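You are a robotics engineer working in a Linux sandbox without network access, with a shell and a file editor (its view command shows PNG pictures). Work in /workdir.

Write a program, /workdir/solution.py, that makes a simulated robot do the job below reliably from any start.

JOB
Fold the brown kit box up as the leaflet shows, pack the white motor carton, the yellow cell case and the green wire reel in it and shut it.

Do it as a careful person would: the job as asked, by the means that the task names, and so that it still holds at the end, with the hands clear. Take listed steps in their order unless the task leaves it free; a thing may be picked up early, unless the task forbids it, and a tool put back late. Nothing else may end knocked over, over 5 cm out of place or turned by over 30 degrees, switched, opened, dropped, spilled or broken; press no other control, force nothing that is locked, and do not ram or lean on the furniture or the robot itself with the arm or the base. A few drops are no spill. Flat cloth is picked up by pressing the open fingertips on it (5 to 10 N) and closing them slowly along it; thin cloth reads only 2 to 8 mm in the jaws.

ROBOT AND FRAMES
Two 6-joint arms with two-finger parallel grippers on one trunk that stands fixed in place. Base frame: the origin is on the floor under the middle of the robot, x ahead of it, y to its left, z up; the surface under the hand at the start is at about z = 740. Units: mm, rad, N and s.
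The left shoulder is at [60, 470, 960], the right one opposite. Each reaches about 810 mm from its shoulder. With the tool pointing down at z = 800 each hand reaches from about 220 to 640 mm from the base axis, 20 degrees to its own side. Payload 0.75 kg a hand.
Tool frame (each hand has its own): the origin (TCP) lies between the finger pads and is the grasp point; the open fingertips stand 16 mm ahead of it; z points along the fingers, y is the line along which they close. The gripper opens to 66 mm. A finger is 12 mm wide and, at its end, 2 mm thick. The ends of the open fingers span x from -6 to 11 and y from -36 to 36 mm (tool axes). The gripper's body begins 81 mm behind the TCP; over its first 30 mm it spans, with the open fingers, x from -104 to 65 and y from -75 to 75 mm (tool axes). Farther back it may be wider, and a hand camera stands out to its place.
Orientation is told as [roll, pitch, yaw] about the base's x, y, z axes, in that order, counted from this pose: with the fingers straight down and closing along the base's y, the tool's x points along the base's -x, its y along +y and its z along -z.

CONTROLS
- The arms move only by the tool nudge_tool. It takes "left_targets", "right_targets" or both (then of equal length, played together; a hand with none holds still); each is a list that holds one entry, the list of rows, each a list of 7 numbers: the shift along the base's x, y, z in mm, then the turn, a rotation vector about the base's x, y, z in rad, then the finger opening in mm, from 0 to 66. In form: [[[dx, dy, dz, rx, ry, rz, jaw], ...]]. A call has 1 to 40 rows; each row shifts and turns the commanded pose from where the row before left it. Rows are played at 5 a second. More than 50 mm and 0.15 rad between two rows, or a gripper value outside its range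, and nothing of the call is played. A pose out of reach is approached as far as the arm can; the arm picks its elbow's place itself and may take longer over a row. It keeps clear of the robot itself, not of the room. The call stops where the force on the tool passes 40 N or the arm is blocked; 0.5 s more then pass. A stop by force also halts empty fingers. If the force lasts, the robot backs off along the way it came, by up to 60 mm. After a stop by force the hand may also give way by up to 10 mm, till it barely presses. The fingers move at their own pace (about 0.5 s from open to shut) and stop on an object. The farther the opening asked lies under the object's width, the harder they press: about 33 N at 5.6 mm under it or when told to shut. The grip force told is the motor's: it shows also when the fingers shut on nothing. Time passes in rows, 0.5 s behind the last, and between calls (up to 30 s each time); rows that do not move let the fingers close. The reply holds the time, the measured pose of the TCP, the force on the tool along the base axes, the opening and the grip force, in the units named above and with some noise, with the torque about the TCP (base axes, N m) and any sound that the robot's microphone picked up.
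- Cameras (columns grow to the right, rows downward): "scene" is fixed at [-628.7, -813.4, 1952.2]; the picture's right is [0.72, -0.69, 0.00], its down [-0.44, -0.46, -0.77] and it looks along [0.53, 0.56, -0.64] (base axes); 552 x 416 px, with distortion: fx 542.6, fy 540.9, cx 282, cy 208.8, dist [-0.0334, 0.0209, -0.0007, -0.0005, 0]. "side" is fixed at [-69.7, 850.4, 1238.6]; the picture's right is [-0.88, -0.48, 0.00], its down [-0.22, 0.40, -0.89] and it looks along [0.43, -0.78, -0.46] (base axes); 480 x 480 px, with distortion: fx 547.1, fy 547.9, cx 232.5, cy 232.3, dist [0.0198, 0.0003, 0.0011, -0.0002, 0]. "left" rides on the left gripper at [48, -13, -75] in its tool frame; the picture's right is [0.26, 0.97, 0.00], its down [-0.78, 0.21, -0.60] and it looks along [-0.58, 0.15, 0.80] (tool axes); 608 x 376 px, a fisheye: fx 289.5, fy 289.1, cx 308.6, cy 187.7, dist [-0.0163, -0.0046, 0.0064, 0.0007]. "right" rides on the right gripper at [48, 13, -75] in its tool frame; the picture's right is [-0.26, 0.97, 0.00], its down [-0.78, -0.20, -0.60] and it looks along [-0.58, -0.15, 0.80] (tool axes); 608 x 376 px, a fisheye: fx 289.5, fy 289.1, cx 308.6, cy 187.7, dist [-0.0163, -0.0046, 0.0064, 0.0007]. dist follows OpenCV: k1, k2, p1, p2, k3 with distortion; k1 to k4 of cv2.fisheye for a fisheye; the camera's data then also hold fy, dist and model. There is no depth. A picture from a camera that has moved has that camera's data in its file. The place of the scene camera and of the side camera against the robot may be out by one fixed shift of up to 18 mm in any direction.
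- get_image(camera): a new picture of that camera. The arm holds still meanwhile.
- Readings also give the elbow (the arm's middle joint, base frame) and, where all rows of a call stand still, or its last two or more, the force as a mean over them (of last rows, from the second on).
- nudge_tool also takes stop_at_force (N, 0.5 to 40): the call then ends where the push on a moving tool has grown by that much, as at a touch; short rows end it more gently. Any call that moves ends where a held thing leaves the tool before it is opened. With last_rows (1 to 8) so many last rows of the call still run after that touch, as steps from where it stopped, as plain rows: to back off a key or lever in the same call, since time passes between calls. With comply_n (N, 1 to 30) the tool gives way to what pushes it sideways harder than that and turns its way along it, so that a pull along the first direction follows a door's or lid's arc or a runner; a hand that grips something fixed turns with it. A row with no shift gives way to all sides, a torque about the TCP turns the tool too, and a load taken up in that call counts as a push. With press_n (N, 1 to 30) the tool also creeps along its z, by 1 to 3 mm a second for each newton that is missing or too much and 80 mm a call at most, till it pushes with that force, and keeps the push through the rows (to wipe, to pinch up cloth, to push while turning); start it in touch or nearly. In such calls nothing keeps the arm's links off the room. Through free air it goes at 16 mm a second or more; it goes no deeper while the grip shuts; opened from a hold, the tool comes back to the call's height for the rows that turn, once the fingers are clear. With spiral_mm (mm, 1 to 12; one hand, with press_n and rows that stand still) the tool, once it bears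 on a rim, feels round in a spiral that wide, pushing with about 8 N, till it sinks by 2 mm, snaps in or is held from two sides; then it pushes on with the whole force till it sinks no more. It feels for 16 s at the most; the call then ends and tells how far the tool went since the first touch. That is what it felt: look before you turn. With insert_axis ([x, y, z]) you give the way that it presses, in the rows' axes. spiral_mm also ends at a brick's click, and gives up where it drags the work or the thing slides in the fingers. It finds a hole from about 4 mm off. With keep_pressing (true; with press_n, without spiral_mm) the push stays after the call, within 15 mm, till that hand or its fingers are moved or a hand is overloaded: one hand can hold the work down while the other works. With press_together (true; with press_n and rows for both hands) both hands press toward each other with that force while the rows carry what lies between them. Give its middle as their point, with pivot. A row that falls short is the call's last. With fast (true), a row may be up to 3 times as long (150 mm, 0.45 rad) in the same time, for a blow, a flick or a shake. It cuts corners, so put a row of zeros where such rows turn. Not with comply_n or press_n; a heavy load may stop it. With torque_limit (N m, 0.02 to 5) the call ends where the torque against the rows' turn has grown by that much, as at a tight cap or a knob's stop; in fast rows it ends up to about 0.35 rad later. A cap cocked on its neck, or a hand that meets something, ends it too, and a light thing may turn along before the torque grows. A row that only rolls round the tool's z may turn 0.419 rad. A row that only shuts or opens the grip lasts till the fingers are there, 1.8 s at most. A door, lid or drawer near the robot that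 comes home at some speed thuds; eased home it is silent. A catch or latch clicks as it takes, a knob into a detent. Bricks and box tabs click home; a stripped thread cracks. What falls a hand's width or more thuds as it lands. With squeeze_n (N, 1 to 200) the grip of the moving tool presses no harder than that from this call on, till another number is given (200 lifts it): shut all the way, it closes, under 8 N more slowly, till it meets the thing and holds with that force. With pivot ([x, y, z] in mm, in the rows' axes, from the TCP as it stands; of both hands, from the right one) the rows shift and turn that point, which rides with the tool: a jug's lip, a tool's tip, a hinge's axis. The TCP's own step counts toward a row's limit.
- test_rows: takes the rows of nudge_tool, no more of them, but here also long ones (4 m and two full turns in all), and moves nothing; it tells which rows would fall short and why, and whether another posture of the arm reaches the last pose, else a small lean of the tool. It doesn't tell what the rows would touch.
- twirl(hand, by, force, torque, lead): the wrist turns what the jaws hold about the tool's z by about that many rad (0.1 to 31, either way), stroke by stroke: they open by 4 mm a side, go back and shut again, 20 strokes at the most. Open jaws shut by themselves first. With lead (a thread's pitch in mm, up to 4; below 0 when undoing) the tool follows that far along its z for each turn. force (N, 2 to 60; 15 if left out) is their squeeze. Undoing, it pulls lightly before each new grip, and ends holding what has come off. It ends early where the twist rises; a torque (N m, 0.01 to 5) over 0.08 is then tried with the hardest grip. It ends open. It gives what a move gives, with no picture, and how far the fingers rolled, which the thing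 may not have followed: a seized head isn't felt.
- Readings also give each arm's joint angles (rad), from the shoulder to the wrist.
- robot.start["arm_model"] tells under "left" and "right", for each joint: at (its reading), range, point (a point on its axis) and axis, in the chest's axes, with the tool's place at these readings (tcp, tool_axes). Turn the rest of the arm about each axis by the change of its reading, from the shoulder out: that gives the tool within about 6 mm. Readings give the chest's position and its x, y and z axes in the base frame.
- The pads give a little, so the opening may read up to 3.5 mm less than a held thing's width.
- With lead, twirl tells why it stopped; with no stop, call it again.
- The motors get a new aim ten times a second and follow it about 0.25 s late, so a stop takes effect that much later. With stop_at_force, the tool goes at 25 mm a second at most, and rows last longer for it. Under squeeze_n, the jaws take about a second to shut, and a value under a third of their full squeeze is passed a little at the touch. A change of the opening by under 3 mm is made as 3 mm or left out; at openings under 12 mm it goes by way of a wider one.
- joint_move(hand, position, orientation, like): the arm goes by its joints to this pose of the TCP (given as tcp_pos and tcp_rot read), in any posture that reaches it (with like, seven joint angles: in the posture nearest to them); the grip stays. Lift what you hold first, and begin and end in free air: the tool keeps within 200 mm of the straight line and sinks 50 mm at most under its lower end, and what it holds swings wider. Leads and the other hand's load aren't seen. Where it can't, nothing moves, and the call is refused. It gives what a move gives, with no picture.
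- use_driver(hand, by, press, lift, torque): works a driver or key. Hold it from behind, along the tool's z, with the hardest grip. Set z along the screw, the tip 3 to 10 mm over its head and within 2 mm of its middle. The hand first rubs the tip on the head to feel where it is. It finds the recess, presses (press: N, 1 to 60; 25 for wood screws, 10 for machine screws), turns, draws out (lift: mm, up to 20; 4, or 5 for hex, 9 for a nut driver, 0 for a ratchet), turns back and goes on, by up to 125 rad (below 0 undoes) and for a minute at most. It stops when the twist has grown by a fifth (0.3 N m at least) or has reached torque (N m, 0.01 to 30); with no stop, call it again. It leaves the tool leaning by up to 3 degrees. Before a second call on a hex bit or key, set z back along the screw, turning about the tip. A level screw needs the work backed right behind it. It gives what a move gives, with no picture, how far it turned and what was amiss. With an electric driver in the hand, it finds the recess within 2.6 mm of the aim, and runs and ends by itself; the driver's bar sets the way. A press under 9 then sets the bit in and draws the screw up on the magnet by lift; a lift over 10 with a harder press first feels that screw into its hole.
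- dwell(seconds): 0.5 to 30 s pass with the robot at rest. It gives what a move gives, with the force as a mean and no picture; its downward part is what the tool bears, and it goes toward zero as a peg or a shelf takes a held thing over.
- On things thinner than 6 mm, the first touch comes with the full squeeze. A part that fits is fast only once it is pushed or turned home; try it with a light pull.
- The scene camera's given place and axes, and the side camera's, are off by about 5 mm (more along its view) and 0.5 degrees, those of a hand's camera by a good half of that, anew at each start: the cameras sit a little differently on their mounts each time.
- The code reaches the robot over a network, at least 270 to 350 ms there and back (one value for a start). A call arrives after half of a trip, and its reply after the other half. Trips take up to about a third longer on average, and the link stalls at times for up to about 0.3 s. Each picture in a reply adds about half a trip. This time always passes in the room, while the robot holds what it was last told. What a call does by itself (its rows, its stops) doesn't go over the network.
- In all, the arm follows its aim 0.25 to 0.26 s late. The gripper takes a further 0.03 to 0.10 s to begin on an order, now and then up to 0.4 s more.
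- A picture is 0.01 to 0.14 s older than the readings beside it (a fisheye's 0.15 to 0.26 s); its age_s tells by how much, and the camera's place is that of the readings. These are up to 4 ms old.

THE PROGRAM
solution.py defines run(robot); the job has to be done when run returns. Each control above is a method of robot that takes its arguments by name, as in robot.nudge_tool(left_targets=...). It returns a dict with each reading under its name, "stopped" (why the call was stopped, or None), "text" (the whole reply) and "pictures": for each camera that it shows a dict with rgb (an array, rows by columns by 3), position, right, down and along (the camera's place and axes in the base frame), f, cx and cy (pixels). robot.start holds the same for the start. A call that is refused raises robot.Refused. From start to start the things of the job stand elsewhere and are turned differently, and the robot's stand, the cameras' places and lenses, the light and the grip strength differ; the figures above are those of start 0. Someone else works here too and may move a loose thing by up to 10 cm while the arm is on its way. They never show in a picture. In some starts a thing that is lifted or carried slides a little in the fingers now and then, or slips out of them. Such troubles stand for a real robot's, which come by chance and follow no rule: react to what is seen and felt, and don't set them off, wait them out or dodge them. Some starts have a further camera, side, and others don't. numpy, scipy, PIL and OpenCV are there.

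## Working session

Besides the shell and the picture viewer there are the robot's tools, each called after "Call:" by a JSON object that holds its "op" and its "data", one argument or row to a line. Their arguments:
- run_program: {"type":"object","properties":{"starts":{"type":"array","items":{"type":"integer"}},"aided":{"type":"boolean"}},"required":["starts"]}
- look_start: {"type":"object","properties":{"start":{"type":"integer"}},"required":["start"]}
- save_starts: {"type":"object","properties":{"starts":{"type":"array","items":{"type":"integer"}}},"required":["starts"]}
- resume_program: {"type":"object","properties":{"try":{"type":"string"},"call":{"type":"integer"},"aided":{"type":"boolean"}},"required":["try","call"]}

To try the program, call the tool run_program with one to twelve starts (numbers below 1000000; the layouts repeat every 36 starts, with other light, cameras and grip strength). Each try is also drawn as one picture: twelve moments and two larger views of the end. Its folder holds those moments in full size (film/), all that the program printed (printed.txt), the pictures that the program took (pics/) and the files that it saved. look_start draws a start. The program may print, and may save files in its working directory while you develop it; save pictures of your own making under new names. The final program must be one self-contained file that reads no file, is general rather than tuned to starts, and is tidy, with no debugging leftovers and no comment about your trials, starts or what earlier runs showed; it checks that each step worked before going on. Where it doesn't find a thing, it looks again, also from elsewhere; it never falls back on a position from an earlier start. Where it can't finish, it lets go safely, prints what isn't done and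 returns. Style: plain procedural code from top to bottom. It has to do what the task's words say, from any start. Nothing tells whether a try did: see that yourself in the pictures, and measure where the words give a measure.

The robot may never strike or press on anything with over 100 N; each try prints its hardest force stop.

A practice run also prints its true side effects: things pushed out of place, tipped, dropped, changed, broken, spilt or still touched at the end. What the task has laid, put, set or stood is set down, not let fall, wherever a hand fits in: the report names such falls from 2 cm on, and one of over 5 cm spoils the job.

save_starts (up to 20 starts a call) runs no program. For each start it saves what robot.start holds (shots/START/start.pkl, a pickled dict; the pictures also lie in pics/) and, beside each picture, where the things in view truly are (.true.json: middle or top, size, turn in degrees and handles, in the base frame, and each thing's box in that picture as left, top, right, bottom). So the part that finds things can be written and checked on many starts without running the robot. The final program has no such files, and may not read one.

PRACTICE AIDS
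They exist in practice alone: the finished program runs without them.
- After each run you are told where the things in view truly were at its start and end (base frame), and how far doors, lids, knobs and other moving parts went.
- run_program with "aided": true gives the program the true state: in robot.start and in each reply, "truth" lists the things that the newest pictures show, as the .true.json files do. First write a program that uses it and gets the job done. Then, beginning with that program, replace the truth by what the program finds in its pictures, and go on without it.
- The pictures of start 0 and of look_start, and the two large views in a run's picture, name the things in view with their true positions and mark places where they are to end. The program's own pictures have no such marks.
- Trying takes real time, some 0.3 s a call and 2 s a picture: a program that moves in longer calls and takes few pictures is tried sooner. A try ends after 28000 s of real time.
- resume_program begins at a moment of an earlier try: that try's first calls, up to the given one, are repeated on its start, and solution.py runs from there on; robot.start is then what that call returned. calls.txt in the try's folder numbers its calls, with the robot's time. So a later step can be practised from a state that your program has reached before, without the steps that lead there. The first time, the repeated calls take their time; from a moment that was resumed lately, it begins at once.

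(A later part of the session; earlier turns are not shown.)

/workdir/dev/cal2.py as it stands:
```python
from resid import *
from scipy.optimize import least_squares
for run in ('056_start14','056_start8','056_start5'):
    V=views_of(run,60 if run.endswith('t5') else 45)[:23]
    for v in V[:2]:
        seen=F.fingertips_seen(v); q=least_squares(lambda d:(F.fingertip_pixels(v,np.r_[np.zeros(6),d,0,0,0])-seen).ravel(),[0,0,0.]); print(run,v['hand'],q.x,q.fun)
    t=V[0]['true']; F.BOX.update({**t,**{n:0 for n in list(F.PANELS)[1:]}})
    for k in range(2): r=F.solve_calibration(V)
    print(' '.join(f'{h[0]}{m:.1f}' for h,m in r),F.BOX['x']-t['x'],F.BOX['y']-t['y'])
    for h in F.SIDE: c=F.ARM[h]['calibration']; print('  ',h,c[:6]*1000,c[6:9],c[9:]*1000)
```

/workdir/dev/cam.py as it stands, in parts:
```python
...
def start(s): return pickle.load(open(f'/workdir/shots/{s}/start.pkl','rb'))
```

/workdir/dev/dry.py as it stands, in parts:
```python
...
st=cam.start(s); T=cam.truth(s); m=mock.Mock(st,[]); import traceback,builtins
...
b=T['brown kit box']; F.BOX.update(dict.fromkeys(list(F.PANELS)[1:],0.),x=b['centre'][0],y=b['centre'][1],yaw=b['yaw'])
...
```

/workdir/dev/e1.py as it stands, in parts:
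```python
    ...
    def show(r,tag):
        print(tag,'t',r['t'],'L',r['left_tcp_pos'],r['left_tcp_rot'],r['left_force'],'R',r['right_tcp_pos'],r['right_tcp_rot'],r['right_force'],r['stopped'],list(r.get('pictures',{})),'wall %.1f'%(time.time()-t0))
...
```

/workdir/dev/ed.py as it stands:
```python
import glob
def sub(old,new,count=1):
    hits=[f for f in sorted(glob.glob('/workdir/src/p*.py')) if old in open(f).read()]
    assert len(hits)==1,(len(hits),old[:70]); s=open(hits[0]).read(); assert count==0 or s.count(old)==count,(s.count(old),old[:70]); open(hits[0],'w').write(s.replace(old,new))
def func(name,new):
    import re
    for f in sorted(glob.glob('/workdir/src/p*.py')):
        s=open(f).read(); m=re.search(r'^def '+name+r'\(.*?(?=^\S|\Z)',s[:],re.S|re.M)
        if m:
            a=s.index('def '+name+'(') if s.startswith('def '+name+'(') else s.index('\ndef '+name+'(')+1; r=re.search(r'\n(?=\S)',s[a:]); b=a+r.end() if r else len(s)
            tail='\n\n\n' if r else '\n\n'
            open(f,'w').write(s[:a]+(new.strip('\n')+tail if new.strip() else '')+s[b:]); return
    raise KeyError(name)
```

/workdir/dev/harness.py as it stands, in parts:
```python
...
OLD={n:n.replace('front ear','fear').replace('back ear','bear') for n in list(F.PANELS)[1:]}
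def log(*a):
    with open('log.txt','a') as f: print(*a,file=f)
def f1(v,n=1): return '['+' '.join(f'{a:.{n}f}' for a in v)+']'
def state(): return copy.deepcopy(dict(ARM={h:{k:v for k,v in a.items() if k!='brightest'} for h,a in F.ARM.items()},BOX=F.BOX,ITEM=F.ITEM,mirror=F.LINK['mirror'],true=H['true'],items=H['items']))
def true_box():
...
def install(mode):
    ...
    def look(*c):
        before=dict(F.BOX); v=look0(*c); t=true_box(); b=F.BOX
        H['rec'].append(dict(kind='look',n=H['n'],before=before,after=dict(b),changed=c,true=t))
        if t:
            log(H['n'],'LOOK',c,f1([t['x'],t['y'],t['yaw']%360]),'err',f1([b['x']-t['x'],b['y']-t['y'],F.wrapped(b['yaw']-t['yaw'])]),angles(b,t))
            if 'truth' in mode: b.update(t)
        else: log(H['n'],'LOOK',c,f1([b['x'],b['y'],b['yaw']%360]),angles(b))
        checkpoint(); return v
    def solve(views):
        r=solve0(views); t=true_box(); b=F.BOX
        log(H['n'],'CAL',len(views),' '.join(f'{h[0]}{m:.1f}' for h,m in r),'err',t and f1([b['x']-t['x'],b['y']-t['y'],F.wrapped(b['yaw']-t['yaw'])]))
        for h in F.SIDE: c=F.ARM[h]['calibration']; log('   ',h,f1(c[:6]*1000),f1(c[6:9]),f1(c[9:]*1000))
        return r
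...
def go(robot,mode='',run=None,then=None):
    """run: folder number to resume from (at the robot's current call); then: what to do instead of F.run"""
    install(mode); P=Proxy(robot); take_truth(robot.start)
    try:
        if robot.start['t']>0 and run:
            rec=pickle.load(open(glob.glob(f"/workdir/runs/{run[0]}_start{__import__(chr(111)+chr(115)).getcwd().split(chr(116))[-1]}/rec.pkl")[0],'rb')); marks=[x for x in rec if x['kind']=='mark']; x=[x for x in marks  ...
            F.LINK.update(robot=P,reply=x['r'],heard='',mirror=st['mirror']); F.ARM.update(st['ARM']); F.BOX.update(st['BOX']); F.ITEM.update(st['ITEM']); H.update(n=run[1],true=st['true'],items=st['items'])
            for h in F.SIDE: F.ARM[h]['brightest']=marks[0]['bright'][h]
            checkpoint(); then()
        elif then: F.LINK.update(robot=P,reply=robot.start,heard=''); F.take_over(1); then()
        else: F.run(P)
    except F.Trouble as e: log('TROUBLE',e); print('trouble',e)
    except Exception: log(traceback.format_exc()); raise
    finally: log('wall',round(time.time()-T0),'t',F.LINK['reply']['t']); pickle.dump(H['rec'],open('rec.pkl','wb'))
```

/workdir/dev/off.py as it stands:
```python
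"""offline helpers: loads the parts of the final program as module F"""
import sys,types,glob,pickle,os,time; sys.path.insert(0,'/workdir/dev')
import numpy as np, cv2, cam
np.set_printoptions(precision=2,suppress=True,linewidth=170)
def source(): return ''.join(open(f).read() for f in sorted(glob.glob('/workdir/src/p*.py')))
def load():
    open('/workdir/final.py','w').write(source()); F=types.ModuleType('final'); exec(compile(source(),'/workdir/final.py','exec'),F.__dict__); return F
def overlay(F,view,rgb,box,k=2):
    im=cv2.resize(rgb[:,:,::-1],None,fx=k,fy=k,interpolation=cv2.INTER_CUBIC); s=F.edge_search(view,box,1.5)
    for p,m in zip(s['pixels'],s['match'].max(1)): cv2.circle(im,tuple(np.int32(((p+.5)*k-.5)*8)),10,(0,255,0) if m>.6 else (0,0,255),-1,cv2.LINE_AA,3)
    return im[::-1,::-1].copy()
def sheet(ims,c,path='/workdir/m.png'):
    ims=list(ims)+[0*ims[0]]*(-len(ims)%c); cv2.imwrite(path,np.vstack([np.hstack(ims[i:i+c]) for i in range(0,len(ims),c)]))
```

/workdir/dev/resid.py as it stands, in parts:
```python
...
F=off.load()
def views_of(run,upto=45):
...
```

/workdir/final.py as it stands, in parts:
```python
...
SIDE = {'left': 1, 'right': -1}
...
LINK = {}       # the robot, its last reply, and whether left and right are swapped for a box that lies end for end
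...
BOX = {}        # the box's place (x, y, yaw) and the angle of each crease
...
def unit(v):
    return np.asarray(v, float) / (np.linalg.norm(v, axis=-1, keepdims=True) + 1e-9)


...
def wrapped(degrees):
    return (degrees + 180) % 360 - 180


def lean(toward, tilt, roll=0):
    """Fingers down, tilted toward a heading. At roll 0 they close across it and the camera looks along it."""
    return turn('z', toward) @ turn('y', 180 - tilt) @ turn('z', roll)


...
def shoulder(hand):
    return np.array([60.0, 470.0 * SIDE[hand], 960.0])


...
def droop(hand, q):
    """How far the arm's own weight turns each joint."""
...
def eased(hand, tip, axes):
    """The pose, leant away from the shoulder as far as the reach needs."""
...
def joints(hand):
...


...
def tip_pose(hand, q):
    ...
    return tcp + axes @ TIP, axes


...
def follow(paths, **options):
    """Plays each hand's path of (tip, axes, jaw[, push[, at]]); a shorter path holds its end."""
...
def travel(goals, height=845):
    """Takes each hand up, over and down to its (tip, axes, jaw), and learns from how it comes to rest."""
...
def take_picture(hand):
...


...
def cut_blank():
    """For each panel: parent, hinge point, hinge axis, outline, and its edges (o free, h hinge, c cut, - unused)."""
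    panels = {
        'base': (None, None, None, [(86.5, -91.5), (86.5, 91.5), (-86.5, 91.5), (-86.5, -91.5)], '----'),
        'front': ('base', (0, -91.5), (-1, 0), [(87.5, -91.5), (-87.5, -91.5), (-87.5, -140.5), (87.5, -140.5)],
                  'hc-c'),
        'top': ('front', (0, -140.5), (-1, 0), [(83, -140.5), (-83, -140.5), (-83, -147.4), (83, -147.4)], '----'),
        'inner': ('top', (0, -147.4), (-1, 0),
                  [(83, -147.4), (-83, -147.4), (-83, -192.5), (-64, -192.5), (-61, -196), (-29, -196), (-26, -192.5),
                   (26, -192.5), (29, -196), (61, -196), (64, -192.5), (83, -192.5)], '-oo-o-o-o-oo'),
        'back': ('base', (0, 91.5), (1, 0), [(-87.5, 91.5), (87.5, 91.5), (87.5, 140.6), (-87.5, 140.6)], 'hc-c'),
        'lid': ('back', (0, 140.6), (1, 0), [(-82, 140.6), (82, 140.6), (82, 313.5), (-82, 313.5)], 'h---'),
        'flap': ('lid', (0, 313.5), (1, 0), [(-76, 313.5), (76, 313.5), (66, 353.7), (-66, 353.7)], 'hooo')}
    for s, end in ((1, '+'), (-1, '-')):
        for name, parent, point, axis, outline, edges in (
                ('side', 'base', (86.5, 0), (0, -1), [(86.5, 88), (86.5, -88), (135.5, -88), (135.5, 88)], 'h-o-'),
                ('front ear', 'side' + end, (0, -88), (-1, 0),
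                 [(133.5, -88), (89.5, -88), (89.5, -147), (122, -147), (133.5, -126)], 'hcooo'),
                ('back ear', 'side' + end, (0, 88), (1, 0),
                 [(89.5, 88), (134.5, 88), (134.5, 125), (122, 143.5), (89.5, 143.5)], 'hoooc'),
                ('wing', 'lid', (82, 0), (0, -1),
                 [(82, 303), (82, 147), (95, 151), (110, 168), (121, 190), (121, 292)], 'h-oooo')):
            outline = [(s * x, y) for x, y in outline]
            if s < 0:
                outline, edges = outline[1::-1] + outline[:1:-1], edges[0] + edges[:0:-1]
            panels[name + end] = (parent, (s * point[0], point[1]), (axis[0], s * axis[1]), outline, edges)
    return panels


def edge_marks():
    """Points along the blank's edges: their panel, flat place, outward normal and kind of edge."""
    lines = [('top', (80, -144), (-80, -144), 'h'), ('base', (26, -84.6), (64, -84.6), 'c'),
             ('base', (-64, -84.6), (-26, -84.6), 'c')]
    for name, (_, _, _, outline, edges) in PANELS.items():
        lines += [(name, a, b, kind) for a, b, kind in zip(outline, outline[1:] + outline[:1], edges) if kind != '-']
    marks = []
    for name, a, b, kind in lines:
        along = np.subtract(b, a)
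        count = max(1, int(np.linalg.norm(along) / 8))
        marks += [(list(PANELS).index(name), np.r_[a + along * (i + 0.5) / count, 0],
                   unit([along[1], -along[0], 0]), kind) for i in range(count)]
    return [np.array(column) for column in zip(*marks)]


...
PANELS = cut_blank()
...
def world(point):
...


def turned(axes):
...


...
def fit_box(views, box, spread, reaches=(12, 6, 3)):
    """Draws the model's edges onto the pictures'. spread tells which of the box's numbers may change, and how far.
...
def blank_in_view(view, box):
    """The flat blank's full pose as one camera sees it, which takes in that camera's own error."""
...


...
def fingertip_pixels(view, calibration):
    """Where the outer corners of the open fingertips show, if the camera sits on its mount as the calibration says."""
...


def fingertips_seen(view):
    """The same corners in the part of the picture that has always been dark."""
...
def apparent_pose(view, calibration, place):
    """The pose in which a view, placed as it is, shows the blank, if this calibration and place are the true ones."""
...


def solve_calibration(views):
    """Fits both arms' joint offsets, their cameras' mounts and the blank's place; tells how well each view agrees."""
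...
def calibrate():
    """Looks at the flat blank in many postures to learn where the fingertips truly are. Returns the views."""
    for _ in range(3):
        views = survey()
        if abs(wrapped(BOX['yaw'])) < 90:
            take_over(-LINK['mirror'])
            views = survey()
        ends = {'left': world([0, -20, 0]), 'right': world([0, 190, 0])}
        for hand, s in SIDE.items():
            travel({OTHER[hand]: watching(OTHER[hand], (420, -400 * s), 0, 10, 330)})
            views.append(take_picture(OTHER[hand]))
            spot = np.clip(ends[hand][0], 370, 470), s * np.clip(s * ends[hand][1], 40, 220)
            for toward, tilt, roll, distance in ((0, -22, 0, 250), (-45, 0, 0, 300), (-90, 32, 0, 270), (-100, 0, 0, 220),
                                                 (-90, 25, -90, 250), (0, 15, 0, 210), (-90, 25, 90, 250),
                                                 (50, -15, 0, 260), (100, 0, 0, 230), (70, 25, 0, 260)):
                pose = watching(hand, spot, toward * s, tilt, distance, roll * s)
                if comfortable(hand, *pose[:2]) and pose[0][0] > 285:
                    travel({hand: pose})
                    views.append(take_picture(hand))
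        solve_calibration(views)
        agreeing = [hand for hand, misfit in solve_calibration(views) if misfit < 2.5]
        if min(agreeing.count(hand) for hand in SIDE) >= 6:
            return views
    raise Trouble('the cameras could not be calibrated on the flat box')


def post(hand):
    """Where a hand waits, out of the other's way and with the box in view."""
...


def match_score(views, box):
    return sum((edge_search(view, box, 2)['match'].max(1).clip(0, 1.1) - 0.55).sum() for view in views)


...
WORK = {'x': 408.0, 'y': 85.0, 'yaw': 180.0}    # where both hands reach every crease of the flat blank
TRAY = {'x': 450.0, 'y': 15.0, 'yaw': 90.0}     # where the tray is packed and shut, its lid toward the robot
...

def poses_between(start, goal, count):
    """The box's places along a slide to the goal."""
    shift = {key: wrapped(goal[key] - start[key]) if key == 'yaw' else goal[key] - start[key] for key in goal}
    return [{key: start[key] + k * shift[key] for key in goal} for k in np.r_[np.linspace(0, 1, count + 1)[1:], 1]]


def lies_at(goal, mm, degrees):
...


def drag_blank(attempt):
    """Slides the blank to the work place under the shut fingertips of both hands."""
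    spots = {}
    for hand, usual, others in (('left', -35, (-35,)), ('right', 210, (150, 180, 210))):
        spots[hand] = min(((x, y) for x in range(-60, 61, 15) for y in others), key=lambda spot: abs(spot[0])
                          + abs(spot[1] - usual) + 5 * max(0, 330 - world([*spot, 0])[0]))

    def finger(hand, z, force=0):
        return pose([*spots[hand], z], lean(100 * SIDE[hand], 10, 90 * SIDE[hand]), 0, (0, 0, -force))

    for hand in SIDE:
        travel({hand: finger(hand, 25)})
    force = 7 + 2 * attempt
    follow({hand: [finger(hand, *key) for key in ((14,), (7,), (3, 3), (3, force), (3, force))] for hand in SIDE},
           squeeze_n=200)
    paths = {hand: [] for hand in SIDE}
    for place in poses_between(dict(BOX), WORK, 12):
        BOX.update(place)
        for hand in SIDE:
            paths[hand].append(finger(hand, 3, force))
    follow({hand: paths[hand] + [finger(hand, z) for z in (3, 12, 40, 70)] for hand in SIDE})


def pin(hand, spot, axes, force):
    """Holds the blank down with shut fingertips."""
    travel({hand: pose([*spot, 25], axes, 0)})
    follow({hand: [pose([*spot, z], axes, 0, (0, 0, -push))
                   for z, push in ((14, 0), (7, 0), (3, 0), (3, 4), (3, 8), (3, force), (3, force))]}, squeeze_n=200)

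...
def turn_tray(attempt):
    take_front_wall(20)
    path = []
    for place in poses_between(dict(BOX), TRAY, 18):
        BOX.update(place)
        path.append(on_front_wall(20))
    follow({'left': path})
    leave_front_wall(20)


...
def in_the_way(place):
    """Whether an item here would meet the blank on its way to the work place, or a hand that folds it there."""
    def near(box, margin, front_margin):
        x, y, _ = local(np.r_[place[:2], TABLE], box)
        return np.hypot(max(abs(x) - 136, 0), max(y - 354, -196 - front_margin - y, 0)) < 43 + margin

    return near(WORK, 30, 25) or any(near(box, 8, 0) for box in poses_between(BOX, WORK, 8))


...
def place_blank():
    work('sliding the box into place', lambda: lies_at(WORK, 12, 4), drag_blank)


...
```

View /workdir/m.png

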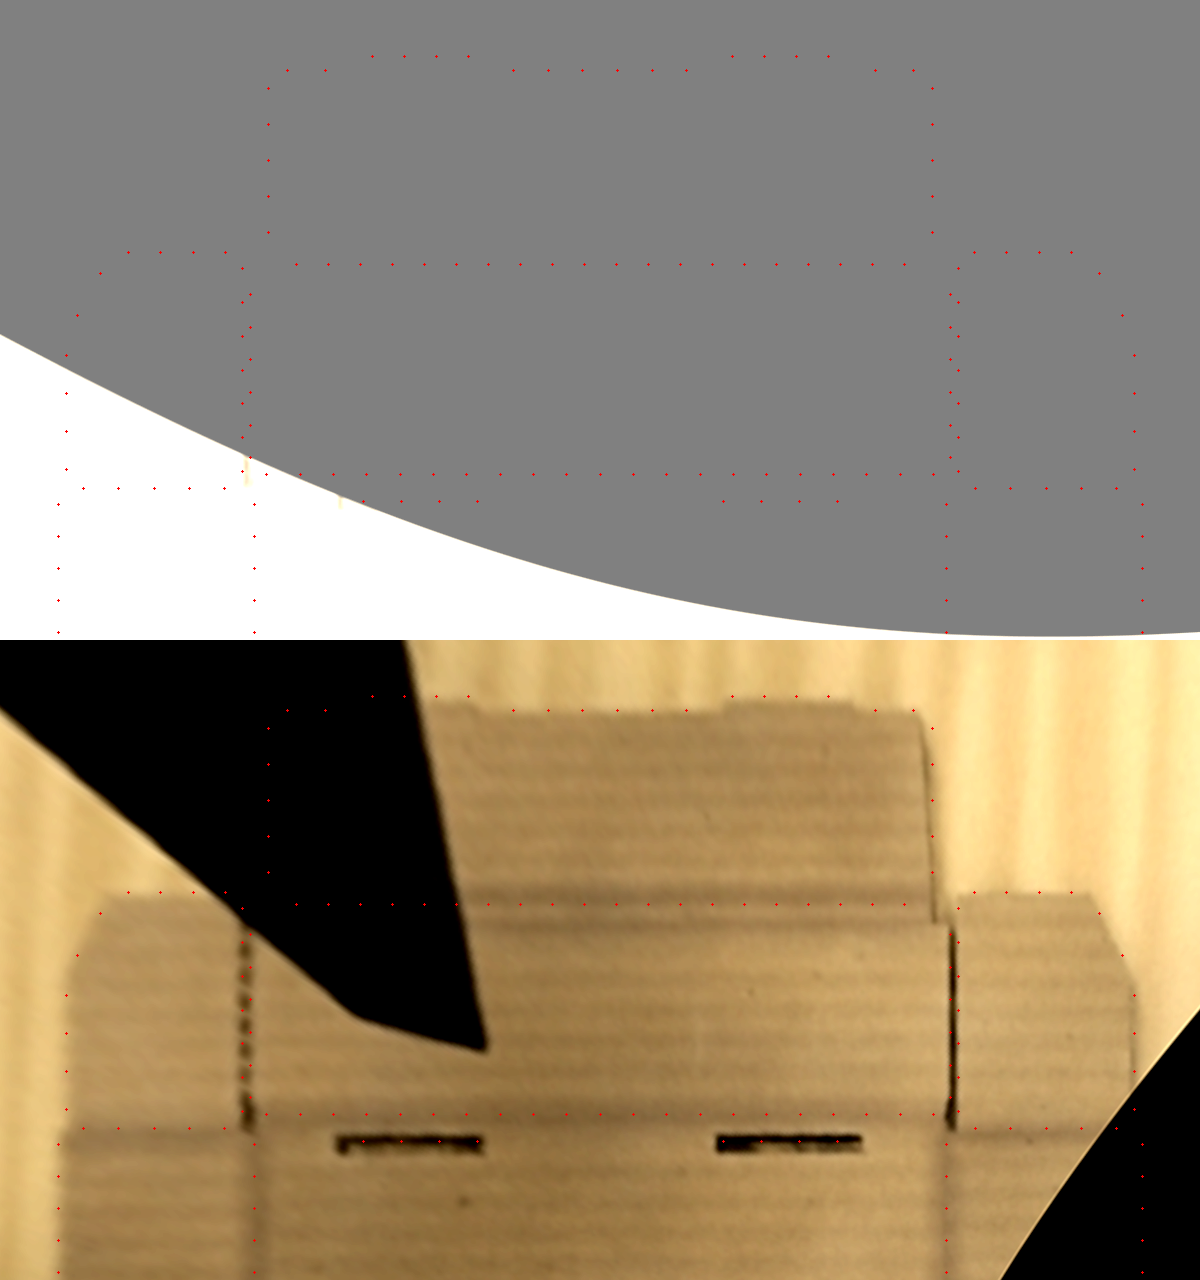

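```bash
cd /workdir/dev; cat > e.py <<'E'
from ed import *
sub("""[(83, -147.4), (-83, -147.4), (-83, -192.5), (-64, -192.5), (-61, -196), (-29, -196), (-26, -192.5),
                   (26, -192.5), (29, -196), (61, -196), (64, -192.5), (83, -192.5)]""","""[(83, -147.4), (-83, -147.4), (-80, -192.5), (-64, -192.5), (-63, -195.5), (-31, -195.5), (-30, -192.5),
                   (30, -192.5), (31, -195.5), (63, -195.5), (64, -192.5), (80, -192.5)]""")
sub("""[('top', (80, -144), (-80, -144), 'h'), ('base', (26, -84.6), (64, -84.6), 'c'),
             ('base', (-64, -84.6), (-26, -84.6), 'c')]""","""[('top', (80, -147), (-80, -147), 'h'), ('front', (80, -140), (-80, -140), 'h'),
             ('base', (30, -84.6), (64, -84.6), 'c'), ('base', (-64, -84.6), (-30, -84.6), 'c')]""")
sub("[(133.5, -88), (89.5, -88), (89.5, -147), (122, -147), (133.5, -126)]","[(133.5, -87.3), (89.5, -87.3), (89.5, -147), (122, -147), (133.5, -126)]")
sub("[(89.5, 88), (134.5, 88), (134.5, 125), (122, 143.5), (89.5, 143.5)]","[(89.5, 88), (134, 88), (134, 126), (122.5, 144.5), (89.5, 144.5)]")
sub("[(82, 303), (82, 147), (95, 151), (110, 168), (121, 190), (121, 292)]","[(82, 304), (82, 147), (95, 151), (110.5, 167.5), (122.5, 190), (122.5, 293)]")
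E
python e.py; python resid.py 056_start14 056_start8 056_start5 | awk '{printf "%s%s", $0, (NR%2? "   ||   " : "\n")}'; python cal2.py | grep -v start
```

```text
back c (-1.0, 0.0) 87 144 near nan far 0.26   ||   back c (1.0, 0.0) 87 159 near -1.91 far -0.26
back h (0.0, -1.0) -91 447 near 0.02 far -0.23   ||   back ear+ c (-1.0, 0.0) -89 180 near 0.27 far 1.84
back ear+ h (0.0, -1.0) -88 64 near -0.24 far -0.52   ||   back ear+ o (0.0, 1.0) 144 29 near 0.85 far 0.53
back ear+ o (0.8, 0.5) 180 14 near nan far 0.43   ||   back ear+ o (1.0, 0.0) 134 27 near nan far 0.47
back ear- c (1.0, 0.0) -89 171 near -0.27 far nan   ||   back ear- h (0.0, -1.0) -88 64 near -0.51 far -0.48
back ear- o (-1.0, 0.0) 134 46 near nan far -0.25   ||   back ear- o (-0.8, 0.5) 180 32 near nan far 0.20
back ear- o (0.0, 1.0) 144 65 near 0.18 far 0.09   ||   base c (0.0, -1.0) 85 197 near -0.81 far 0.54
flap h (0.0, -1.0) -313 287 near 0.12 far 0.20   ||   flap o (-1.0, 0.2) 149 47 near nan far 0.79
flap o (0.0, 1.0) 354 129 near -0.23 far 0.17   ||   flap o (1.0, 0.2) 149 55 near 0.74 far 0.23
front c (-1.0, 0.0) 87 134 near nan far 0.14   ||   front c (1.0, 0.0) 87 118 near -0.18 far -0.03
front h (0.0, 1.0) -140 459 near 0.42 far 0.15   ||   front h (0.0, 1.0) -91 510 near -0.05 far -0.08
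front ear+ c (-1.0, 0.0) -89 139 near 0.15 far 0.18   ||   front ear+ h (0.0, 1.0) -87 82 near 0.09 far -0.17
front ear+ o (0.0, -1.0) 147 44 near 0.92 far 0.74   ||   front ear+ o (0.9, -0.5) 178 22 near nan far 0.82
front ear+ o (1.0, 0.0) 133 34 near 0.79 far -0.08   ||   front ear- c (1.0, 0.0) -89 159 near -0.13 far nan
front ear- h (0.0, 1.0) -87 107 near -0.02 far -0.09   ||   front ear- o (-1.0, 0.0) 133 55 near nan far 0.02
front ear- o (-0.9, -0.5) 178 31 near nan far 0.63   ||   front ear- o (0.0, -1.0) 147 74 near 0.71 far 0.49
inner o (-1.0, -0.1) 93 72 near nan far 0.45   ||   inner o (0.0, -1.0) 192 132 near 0.94 far 1.04
inner o (0.0, -1.0) 195 75 near 0.85 far 0.67   ||   inner o (1.0, -0.1) 93 64 near 1.25 far -0.08
lid h (0.0, -1.0) -141 477 near 0.53 far 0.57   ||   side+ h (-1.0, 0.0) -86 584 near 0.04 far -0.28
side+ o (1.0, 0.0) 135 261 near 0.47 far -0.06   ||   side- h (1.0, 0.0) -86 507 near 0.57 far nan
side- o (-1.0, 0.0) 135 237 near nan far 0.10   ||   top h (0.0, 1.0) -147 445 near 0.06 far -0.07
wing+ h (-1.0, 0.0) -82 436 near 0.06 far -0.21   ||   wing+ o (0.3, 1.0) 315 46 near 1.51 far 0.60
wing+ o (0.7, -0.7) -34 20 near 0.37 far nan   ||   wing+ o (0.9, -0.5) 19 29 near 0.05 far -0.04
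wing+ o (1.0, 0.0) 122 81 near 0.54 far 0.23   ||   wing- h (1.0, 0.0) -82 459 near 0.49 far nan
wing- o (-1.0, 0.0) 122 190 near nan far 0.69   ||   wing- o (-0.9, -0.5) 19 71 near 0.30 far -0.00
wing- o (-0.7, -0.7) -34 41 near 0.30 far 0.28   ||   wing- o (-0.3, 1.0) 315 60 near 0.25 far 0.71
l1.9 r1.3 r1.7 l1.5 l1.5 l1.3 l0.7 l1.4 l1.9 l1.7 l1.9 l1.2 l1.8 l2.2 r0.9 r0.4 r0.5 r0.8 r0.5 r0.8 r1.2 r1.4 r0.6 -8.362565307783711 -1.4074412774892409
   left [  2.91  -0.5   -0.77   2.42  36.33 -36.33] [1.38 1.55 2.59] [ 1.25 -0.08 -6.32]
   right [  4.27  -0.04   2.68 -16.16  33.74  73.33] [ 3.54 -1.5  -1.04] [ 1.58 -3.63  0.62]
l1.1 r1.6 r2.0 l1.0 l1.0 l1.4 l1.0 l1.7 l1.5 l1.3 l1.4 l0.6 l2.1 l3.0 r1.4 r0.6 r1.0 r0.6 r0.6 r0.9 r1.1 r1.6 r0.9 -1.3846139433742906 1.4139425947213766
   left [ 29.07  10.08 -13.94 -75.73  19.92  40.66] [-1.89 -0.84  4.21] [-4.67  1.03 -4.91]
   right [ 22.41   4.23  -2.25 -46.48 -11.83  53.54] [0.03 1.11 0.43] [ 0.5  -3.68  0.48]
l1.9 r1.5 r1.2 l1.3 l0.6 l1.2 l0.5 l2.0 l1.9 l1.0 l2.5 l2.4 l2.4 l2.0 r0.9 r0.4 r0.5 r0.9 r0.6 r0.8 r0.9 r0.9 r0.6 -0.47796123905499144 -0.20501607147147638
   left [-17.62   1.11  -2.37  50.08  -1.42   6.63] [ 0.42  0.31 -0.03] [ 1.97 -1.92 -4.09]
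   right [  0.36   2.11   0.45  -0.16  -5.06 -27.16] [ 2.91 -1.63  2.37] [-0.24  3.22 12.32]
```

```bash
cd /workdir/dev; cat > e.py <<'E'
from ed import *
sub("""(-80, -192.5), (-64, -192.5), (-63, -195.5), (-31, -195.5), (-30, -192.5),
                   (30, -192.5), (31, -195.5), (63, -195.5), (64, -192.5), (80, -192.5)]""","""(-80, -193), (-64, -193), (-63, -196), (-31, -196), (-30, -193),
                   (30, -193), (31, -196), (63, -196), (64, -193), (80, -193)]""")
sub("(89.5, -147), (122, -147), (133.5, -126)]","(89.5, -147.5), (122.5, -147.5), (133.5, -127)]")
sub("[(-82, 140.6), (82, 140.6), (82, 313.5), (-82, 313.5)]","[(-82, 140.2), (82, 140.2), (82, 313.5), (-82, 313.5)]")
E
python e.py; cat > cal3.py <<'E'
from resid import *
from scipy.optimize import least_squares
S=[]
for run in ('056_start14','056_start8','056_start5'):
    V=views_of(run,60 if run.endswith('t5') else 45)[:23]; t=V[0]['true']; F.BOX.update({**t,**{n:0 for n in list(F.PANELS)[1:]}}); F.solve_calibration(V); sg=[]
    for v in V:
        box,info,found,count=F.blank_in_view(v,F.BOX)
        if found>.82*count+5:
            sp=np.linalg.inv(info+np.eye(6)*1e-4)*2+np.diag([.5,.5,.5,.1,.1,.1])**2
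            sg.append(({k:v[k] for k in('hand','q','eye','axes')},np.array([box[n] for n in('x','y','z','roll','pitch','yaw')]),np.linalg.inv(np.linalg.cholesky(sp))))
    S.append(dict(m=F.LINK['mirror'],sg=sg,t=t,fing={v['hand']:({k:v[k] for k in('hand','dist','focal','centre')},F.fingertips_seen(v)) for v in V[:2]}))
pickle.dump(S,open('sight.pkl','wb'))
E
python cal3.py; cat > cal4.py <<'E'
from resid import *
from scipy.optimize import least_squares
S=pickle.load(open('sight.pkl','rb')); usual=np.tile([.03]*3+[.05]*3+[2.5]*3+[.005]*3,2); SAG0=F.SAG.copy(); F.SAG=np.ones(6)
def res(x,mode,truth=False,show=False):
    out=[]; k=x[:12]
    for i,s in enumerate(S):
        F.LINK['mirror']=s['m']; n=x[12+27*i:39+27*i]; arms=dict(zip(F.SIDE,(n[:24]*usual).reshape(2,12))); t=np.array([s['t'][a] for a in('x','y','yaw')]); out.append(n[:24]); out.append(n[24:]*(2 if truth else 0))
        out+=[(F.fingertip_pixels(v,arms[h])-seen).ravel()/.2 for h,(v,seen) in s['fing'].items()]
        for v,pose,w in s['sg']:
            c=arms[v['hand']].copy(); g=F.droop(v['hand'],v['q']); c[:6]+=k[:6]*g/1000*('g' in mode)+k[6:]*np.tanh(g/.1)/1000*('b' in mode)
            e=F.apparent_pose(v,c,t+n[24:])-pose; e[5]=F.wrapped(e[5]); out.append(w@e)
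            if show and i==show-1: print(v['hand'],v['q'],g,e)
    return np.concatenate(out+[k/20])
for mode,truth in(('',0),('g',0),('b',0),('gb',0),('',1),('g',1)):
    r=least_squares(res,np.zeros(12+81),loss='soft_l1',f_scale=2,args=(mode,truth),max_nfev=12); print(mode,truth,round(r.cost),r.x[:12],[r.x[36+27*i:39+27*i] for i in range(3)])
    if mode=='' and not truth: res(r.x,mode,show=2)
E
time python cal4.py
```

```text
 0 387 [0. 0. 0. 0. 0. 0. 0. 0. 0. 0. 0. 0.] [array([-2.1 , -0.16, -0.02]), array([-0.5 ,  0.62,  0.05]), array([-0.29, -0.16,  0.04])]
left [0.85 0.13 1.46 0.   1.55 0.85] [0.   6.97 4.65 0.1  0.09 0.  ] [ 0.2   0.88 -0.98 -0.26 -0.07 -0.1 ]
right [0.85 0.13 1.47 0.   1.55 0.85] [ 0.    6.97  4.64  0.1   0.08 -0.  ] [-0.38  0.66 -0.58 -0.15 -0.6   0.02]
right [ 0.28 -0.28  2.17 -0.06  1.08  0.3 ] [ 0.    4.04  4.67  0.09  0.33 -0.  ] [ 1.61  2.82 -2.54  0.18 -0.2   0.06]
left [0.68 1.   0.49 0.26 1.72 0.68] [ 0.   11.27  4.56 -0.23  0.01  0.02] [ 1.02 -0.08  0.08 -0.05  0.33  0.12]
left [ 0.84  0.58  1.06 -0.    1.5   0.05] [ 0.    9.73  4.67  0.01  0.13 -0.  ] [ 0.72  0.14 -0.23 -0.14 -0.11  0.12]
left [ 0.46  0.32  1.84  0.69  0.83 -1.54] [ 0.    7.71  4.14 -0.55  0.03 -0.  ] [-0.68 -1.17 -0.94  0.02 -0.21 -0.02]
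left [ 0.83  0.72  1.07 -0.    1.35 -0.91] [ 0.   10.26  4.52 -0.1   0.08  0.  ] [ 0.6  -0.91  0.6  -0.07  0.1   0.1 ]
left [0.61 0.37 1.71 0.48 0.86 0.33] [ 0.    8.23  4.39 -0.3   0.28  0.05] [ 0.04 -0.3  -1.38 -0.17 -0.19 -0.22]
left [ 0.97  0.57  1.43 -0.25  1.02  1.09] [ 0.    9.38  4.38  0.32  0.19 -0.  ] [ 1.06 -0.74  0.79 -0.15  0.18 -0.02]
left [ 0.58  0.42  1.62  0.47  0.9  -2.82] [ 0.    8.42  4.24 -0.44  0.05 -0.06] [-0.95 -0.23 -0.85 -0.2   0.18 -0.08]
left [0.68 0.69 1.03 0.26 1.44 1.51] [ 0.   10.09  4.5  -0.18 -0.02 -0.  ] [ 0.55  0.03  0.42 -0.17  0.47  0.13]
left [0.84 0.75 0.98 0.   1.4  2.59] [ 0.   10.27  4.4   0.06 -0.1   0.  ] [-0.03  0.05  0.08 -0.09  0.04 -0.06]
left [ 1.09  1.02  0.49 -0.35  1.68  2.33] [ 0.   11.16  4.4   0.49 -0.13  0.03] [ 0.15  0.58  0.57 -0.34  0.2   0.39]
left [ 0.28 -0.29  2.17 -0.06  1.09  0.31] [ 0.    4.02  4.66  0.1   0.32 -0.  ] [-0.34 -1.31 -5.59  0.23 -0.6   0.27]
right [0.62 0.9  0.73 0.23 1.84 0.64] [ 0.   10.68  4.28 -0.19 -0.27 -0.  ] [ 1.   -0.56  0.87  0.38  0.51 -0.19]
right [ 0.78  0.34  1.46  0.    1.34 -0.01] [ 0.    8.25  4.58 -0.    0.13  0.  ] [ 0.2   0.39 -0.58 -0.06 -0.18 -0.05]
right [ 0.32  0.2   2.03  0.73  0.85 -1.71] [ 0.    6.62  3.85 -0.55 -0.1  -0.  ] [-0.5   0.31  0.08 -0.03 -0.3  -0.02]
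right [ 0.77  0.5   1.48 -0.01  1.17 -0.98] [ 0.    8.86  4.25 -0.09  0.06  0.  ] [-0.24 -0.04 -0.32 -0.1   0.03 -0.05]
right [0.5  0.21 1.95 0.53 0.83 0.16] [ 0.    6.99  4.14 -0.32  0.2   0.06] [ 0.26  0.16 -0.   -0.07 -0.2  -0.03]
right [ 0.92  0.37  1.78 -0.27  0.86  1.08] [ 0.    7.93  4.06  0.28  0.19 -0.  ] [-0.39 -0.18  0.36 -0.02 -0.24  0.11]
right [0.6  0.47 1.41 0.27 1.3  1.4 ] [ 0.    8.78  4.33 -0.17 -0.03 -0.  ] [-0.34 -0.19  1.66  0.46  0.23  0.13]
right [0.79 0.51 1.43 0.01 1.21 2.53] [ 0.    8.82  4.17  0.06 -0.1  -0.  ] [ 2.19 -0.67  2.08  0.52  0.6  -0.44]
right [ 1.06  0.88  0.78 -0.33  1.76  2.27] [ 0.   10.48  4.14  0.47 -0.4   0.  ] [ 0.55 -0.91 -0.04 -0.01 -0.07 -0.09]
g 0 359 [ 0.   -0.68 -0.28 -0.77 -0.13  0.   -0.   -0.    0.   -0.    0.    0.  ] [array([-2.  , -0.25, -0.01]), array([-0.11,  0.69,  0.07]), array([ 0.13, -0.21,  0.03])]
b 0 376 [ 0.    0.    0.    0.    0.    0.    0.    0.06 -0.07 -1.06 -0.03  0.04] [array([-1.98, -0.14, -0.03]), array([-0.36,  0.62,  0.05]), array([-0.14, -0.13,  0.03])]
gb 0 351 [ 0.   -0.65 -0.32 -0.43 -0.14  0.    0.    0.11 -0.08 -0.84 -0.27  0.01] [array([-1.97, -0.24, -0.01]), array([-0.06,  0.7 ,  0.07]), array([ 0.2 , -0.2 ,  0.02])]
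 1 395 [0. 0. 0. 0. 0. 0. 0. 0. 0. 0. 0. 0.] [array([-1.88, -0.13, -0.01]), array([-0.43,  0.53,  0.04]), array([-0.25, -0.14,  0.04])]
g 1 364 [ 0.   -0.69 -0.29 -0.85 -0.15  0.    0.    0.   -0.    0.   -0.    0.  ] [array([-1.72, -0.2 , -0.  ]), array([-0.08,  0.57,  0.06]), array([ 0.13, -0.18,  0.03])]
real	2m0.186s
user	2m4.598s
sys	0m0.117s
```

```bash
cd /workdir/dev; cat > cal5.py <<'E'
from resid import *
for run,others in(('056_start14',['056_start14']),('056_start8',['056_start8','057_start8'])):
    V=views_of(run)[:23]; t=V[0]['true']; F.BOX.update({**t,**{n:0 for n in list(F.PANELS)[1:]}})
    for k in range(2): r=F.solve_calibration(V)
    print(' '.join(f'{h[0]}{m:.1f}' for h,m in r),F.BOX['x']-t['x'],F.BOX['y']-t['y'])
    for o in others:
        for x in pickle.load(open(f'/workdir/runs/{o}/rec.pkl','rb')):
            if x['kind']=='move' and all(x['st']['ARM'][h]['push'][2]<-1 and x['r'][h+'_force'][2]>8 for h in F.SIDE):
                F.LINK['reply']=x['r']; print(o,x['n'],[(round(float(F.tip_pose(h,F.joints(h))[0][2]-740),1),x['r'][h+'_force'][2]) for h in F.SIDE])
E
python cal5.py
```

```text
l1.8 r1.2 r1.5 l1.4 l1.3 l1.3 l0.7 l1.4 l1.6 l1.6 l1.5 l0.9 l1.7 l2.1 r0.8 r0.4 r0.6 r0.8 r0.5 r0.8 r1.0 r1.2 r0.7 -8.385330912442157 -1.4391568531276064
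056_start14 86 [(1.9, 19.3), (1.7, 18.3)]
056_start14 95 [(2.2, 20.4), (2.1, 18.5)]
l1.1 r1.6 r1.7 l1.1 l0.9 l1.4 l0.9 l1.6 l1.5 l1.2 l1.2 l0.5 l2.0 l2.8 r1.4 r0.5 r1.0 r0.6 r0.6 r0.8 r0.9 r1.6 r0.8 -1.489076751470634 1.3281822812747777
056_start8 59 [(2.6, 14.6), (2.0, 20.4)]
056_start8 66 [(1.5, 21.4), (2.1, 16.7)]
056_start8 73 [(1.6, 19.2), (2.4, 19.4)]
057_start8 59 [(1.9, 11.5), (1.9, 11.2)]
057_start8 67 [(1.4, 9.6), (2.4, 14.8)]
057_start8 75 [(2.8, 12.3), (2.4, 16.0)]
057_start8 83 [(3.1, 12.2), (3.0, 11.8)]
057_start8 84 [(3.4, 8.6), (2.8, 8.1)]
057_start8 91 [(2.0, 11.8), (1.9, 12.7)]
057_start8 99 [(1.3, 14.2), (1.6, 17.8)]
057_start8 100 [(1.6, 12.6), (1.4, 14.7)]
057_start8 107 [(4.7, 12.8), (3.2, 12.8)]
```

```bash
cd /workdir/dev; cat > e.py <<'E'
from ed import *
func('drag_blank','''
def drag_blank(attempt):
    """Slides the blank to the work place under the shut fingertips of both hands."""
    def finger(hand, spot, z, force=0, drag=(0, 0, 0)):
        leant = eased(hand, world([*spot, z]), turned(lean(100 * SIDE[hand], 10, 90 * SIDE[hand])))
        return (*leant, 0, force * (0.55 * np.array(drag) - [0, 0, 1]))

    def awkward(hand, spot):
        """Prefers the middle of the bottom or of the lid, over the table and within easy reach."""
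        tip = world([*spot, 0])
        far = np.hypot(*(tip - shoulder(hand))[:2])
        return abs(spot[0]) + abs(spot[1] - 87 + 122 * SIDE[hand]) + 5 * max(0, 330 - tip[0]) + 3 * max(0, far - 590)

    spots = {hand: min(((x, y) for x in range(-60, 61, 15) for y in ys), key=lambda spot: awkward(hand, spot))
             for hand, ys in (('left', (-35, -65, -115)), ('right', (150, 180, 210)))}
    for hand in SIDE:
        travel({hand: finger(hand, spots[hand], 25)})
    follow({hand: [finger(hand, spots[hand], *key) for key in ((14,), (7,), (3, 3), (3, 6), (3, 6))] for hand in SIDE},
           squeeze_n=200)
    paths = {hand: [] for hand in SIDE}
    for place in poses_between(dict(BOX), WORK):
        before = {hand: world([*spots[hand], 3]) for hand in SIDE}
        BOX.update(place)
        for hand in SIDE:
            paths[hand].append(finger(hand, spots[hand], 3, 6, unit(world([*spots[hand], 3]) - before[hand])))
    follow({hand: paths[hand] + paths[hand][-1:] * 2 + [finger(hand, spots[hand], z) for z in (3, 12, 40, 70)]
            for hand in SIDE})
''')
func('poses_between','')
sub('''def match_score(views, box):''','''def poses_between(start, goal, step=6):
    """The box's places along a slide to the goal."""
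    shift = {'x': goal['x'] - start['x'], 'y': goal['y'] - start['y'], 'yaw': wrapped(goal['yaw'] - start['yaw'])}
    count = int((np.hypot(shift['x'], shift['y']) + 2 * abs(shift['yaw'])) / step) + 1
    return [{key: start[key] + k * shift[key] for key in shift} for k in np.linspace(0, 1, count + 1)[1:]]


def match_score(views, box):''')
func('look','''
def settle(views, box, changed):
    """The box that fits the views best, from this first guess on, and the share of its edges that they show."""
    box = fit_box(views, box, {'x': 15, 'y': 15, 'yaw': 4}, (16, 8, 4))[0]
    for name in changed:
        box = max(({**box, name: angle} for angle in np.arange(-6.0, 120, 3)), key=lambda guess: match_score(views, guess))
    spread = {'x': 10, 'y': 10, 'yaw': 3, **{name: 2 for name in list(PANELS)[1:] if abs(box[name]) > 5}}
    box, _, found, count = fit_box(views, box, spread, (6, 3))
    return box, found / (count + 10)


def look(*changed):
    """Sees the box from both sides and updates its place and its creases; the named creases may stand anyhow."""
    travel({hand: post(hand) for hand in SIDE})
    views, seen = [take_picture(hand) for hand in SIDE], LINK['seen']
    fits = [settle(views, {**BOX, **place}, changed) for place in poses_between(seen, BOX, 18)]
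    box, share = max(fits, key=lambda fit: fit[1])
    LINK['seen'] = dict(box)
    BOX.update(box)
    return views
''')
sub("""        if min(agreeing.count(hand) for hand in SIDE) >= 6:
""","""        if min(agreeing.count(hand) for hand in SIDE) >= 6:
            LINK['seen'] = dict(BOX)
""")
sub("poses_between(dict(BOX), TRAY, 18)","poses_between(dict(BOX), TRAY, 14)")
sub("    follow({'left': path})\n","    follow({'left': path + path[-1:]})\n")
sub("poses_between(BOX, WORK, 8))","poses_between(BOX, WORK, 20) + [BOX])")
sub("lambda: lies_at(WORK, 12, 4), drag_blank)","lambda: lies_at(WORK, 12, 4), drag_blank, tries=7)")
s=open('harness.py').read()
s=s.replace("""            if 'truth' in mode: b.update(t)
""","""            if 'truth' in mode:
                o=H.get('off',np.zeros(2)); e=np.array([b['x']-t['x'],b['y']-t['y']])-o; b.update({n:t[n] for n in OLD})
                if np.abs(e).max()>5 or abs(F.wrapped(b['yaw']-t['yaw']))>2: log('   LOOK pose replaced'); b.update(x=t['x']+o[0],y=t['y']+o[1],yaw=t['yaw'])
                F.LINK['seen']=dict(b)
""").replace("""        for h in F.SIDE: c=F.ARM""","""        if t: H['off']=np.array([b['x']-t['x'],b['y']-t['y']])
        for h in F.SIDE: c=F.ARM""").replace("true=H['true'],items=H['items']))","true=H['true'],items=H['items'],off=H.get('off'),seen=F.LINK.get('seen')))").replace("H.update(n=run[1],true=st['true'],items=st['items'])","H.update(n=run[1],true=st['true'],items=st['items'],off=st['off']); F.LINK['seen']=st['seen']")
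open('harness.py','w').write(s)
E
python e.py; python dry.py 2>&1 | tail -5; cat > /workdir/solution.py <<'E'
import sys; sys.path.insert(0,'/workdir/dev')
import harness
def run(robot): harness.go(robot,'truth')
E
```

```text
    return look0()
  File "/workdir/final.py", line 758, in look
    views, seen = [take_picture(hand) for hand in SIDE], LINK['seen']
                                                         ~~~~^^^^^^^^
KeyError: 'seen'
```

```bash
cd /workdir/dev; cat dry.py
```

```text
"""kinematic dry run of the folding and packing steps with a perfect look: python dev/dry.py [dx dy dyaw]"""
import sys,os; sys.path.insert(0,'/workdir/dev')
import numpy as np, off, cam, mock, coll
F=off.load(); os.makedirs('/tmp/mock',exist_ok=True); os.chdir('/tmp/mock')
d=[float(a) for a in sys.argv[1:4]] or [0,0,0]; s=int(sys.argv[4]) if len(sys.argv)>4 else 14
st=cam.start(s); T=cam.truth(s); m=mock.Mock(st,[]); import traceback,builtins
def pr(*a): f=[x for x in traceback.extract_stack() if x.filename.endswith('final.py') and x.name not in('follow','travel','lift')]; builtins.print(f[-1].name,f[-1].lineno,*a[2:])
mock.print=pr
F.LINK.update(robot=m,reply=st,heard=''); F.take_over(1)
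def gap(h):
    n=[x.name for x in traceback.extract_stack()]
    if 'held' in n: return sys._getframe(1).f_locals['least']+9
    if 'check_hold' in n: return sys._getframe(1).f_locals['width']
    return 3 if 'fold_ear' in n else 9
F.gap=gap; F.take_picture=lambda h:None; F.fit_box=lambda v,b,*a:(b,0,100,100); look0=F.look
def look(*c):
    if F.BOX['front']>40: F.BOX.update(front=90,top=90,inner=90)
    if F.lies_at(F.WORK,1,1) or F.lies_at(F.TRAY,1,1):
        for k,v in zip(('x','y','yaw'),d): F.BOX[k]+=v
    return look0()
F.look=look; F.find_item=lambda v,n,*a:(F.ITEM[n],2)
b=T['brown kit box']; F.BOX.update(dict.fromkeys(list(F.PANELS)[1:],0.),x=b['centre'][0],y=b['centre'][1],yaw=b['yaw'])
for n,k in {'wire reel':'green wire reel','motor carton':'white motor carton','cell case':'yellow cell case'}.items(): F.ITEM[n]=np.r_[T[k]['centre'][:2],T[k]['yaw']]
F.look(); F.place_blank(); F.fold_tray(); F.crease_lid(); F.pack(); F.shut(); print('ok',m.n,'calls',round(m.t))
```

```bash
cd /workdir/dev; sed -i "s/^F.look(); F.place_blank/F.LINK['seen']=dict(F.BOX); F.look(); F.place_blank/" dry.py; python dry.py 2>&1 | grep -v "rail\|eye" | tail -15
```

```text
fold_ear 929 {'right limit[1]', 'right reach', 'right fast'} [ 0.8  1.2  0.3  0.   1.6 -0.8]
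fold_ear 930 {'right limit[1]'} [ 0.8  1.1  0.5  0.   1.4 -0.8]
fold_ear 933 {'right limit[1]'} [0.9 1.1 0.7 0.  0.9 2. ]
roll_front 970 {'right limit[1]'} [ 1.2  1.2  0.6 -0.3  0.8 -0.9]
prise_up 867 {'right fast'} [ 0.6  0.7  1.3  0.1  1.1 -1. ]
Traceback (most recent call last):
  File "/workdir/dev/dry.py", line 24, in <module>
    F.LINK['seen']=dict(F.BOX); F.look(); F.place_blank(); F.fold_tray(); F.crease_lid(); F.pack(); F.shut(); print('ok',m.n,'calls',round(m.t))
                                                                          ~~~~~~~~~~~~^^
  File "/workdir/final.py", line 1291, in crease_lid
    work('turning the tray', lambda: lies_at(TRAY, 12, 5), turn_tray)
    ~~~~^^^^^^^^^^^^^^^^^^^^^^^^^^^^^^^^^^^^^^^^^^^^^^^^^^^^^^^^^^^^^
  File "/workdir/final.py", line 1250, in work
    raise Trouble(f'{what} did not work')
final.Trouble: turning the tray did not work
```

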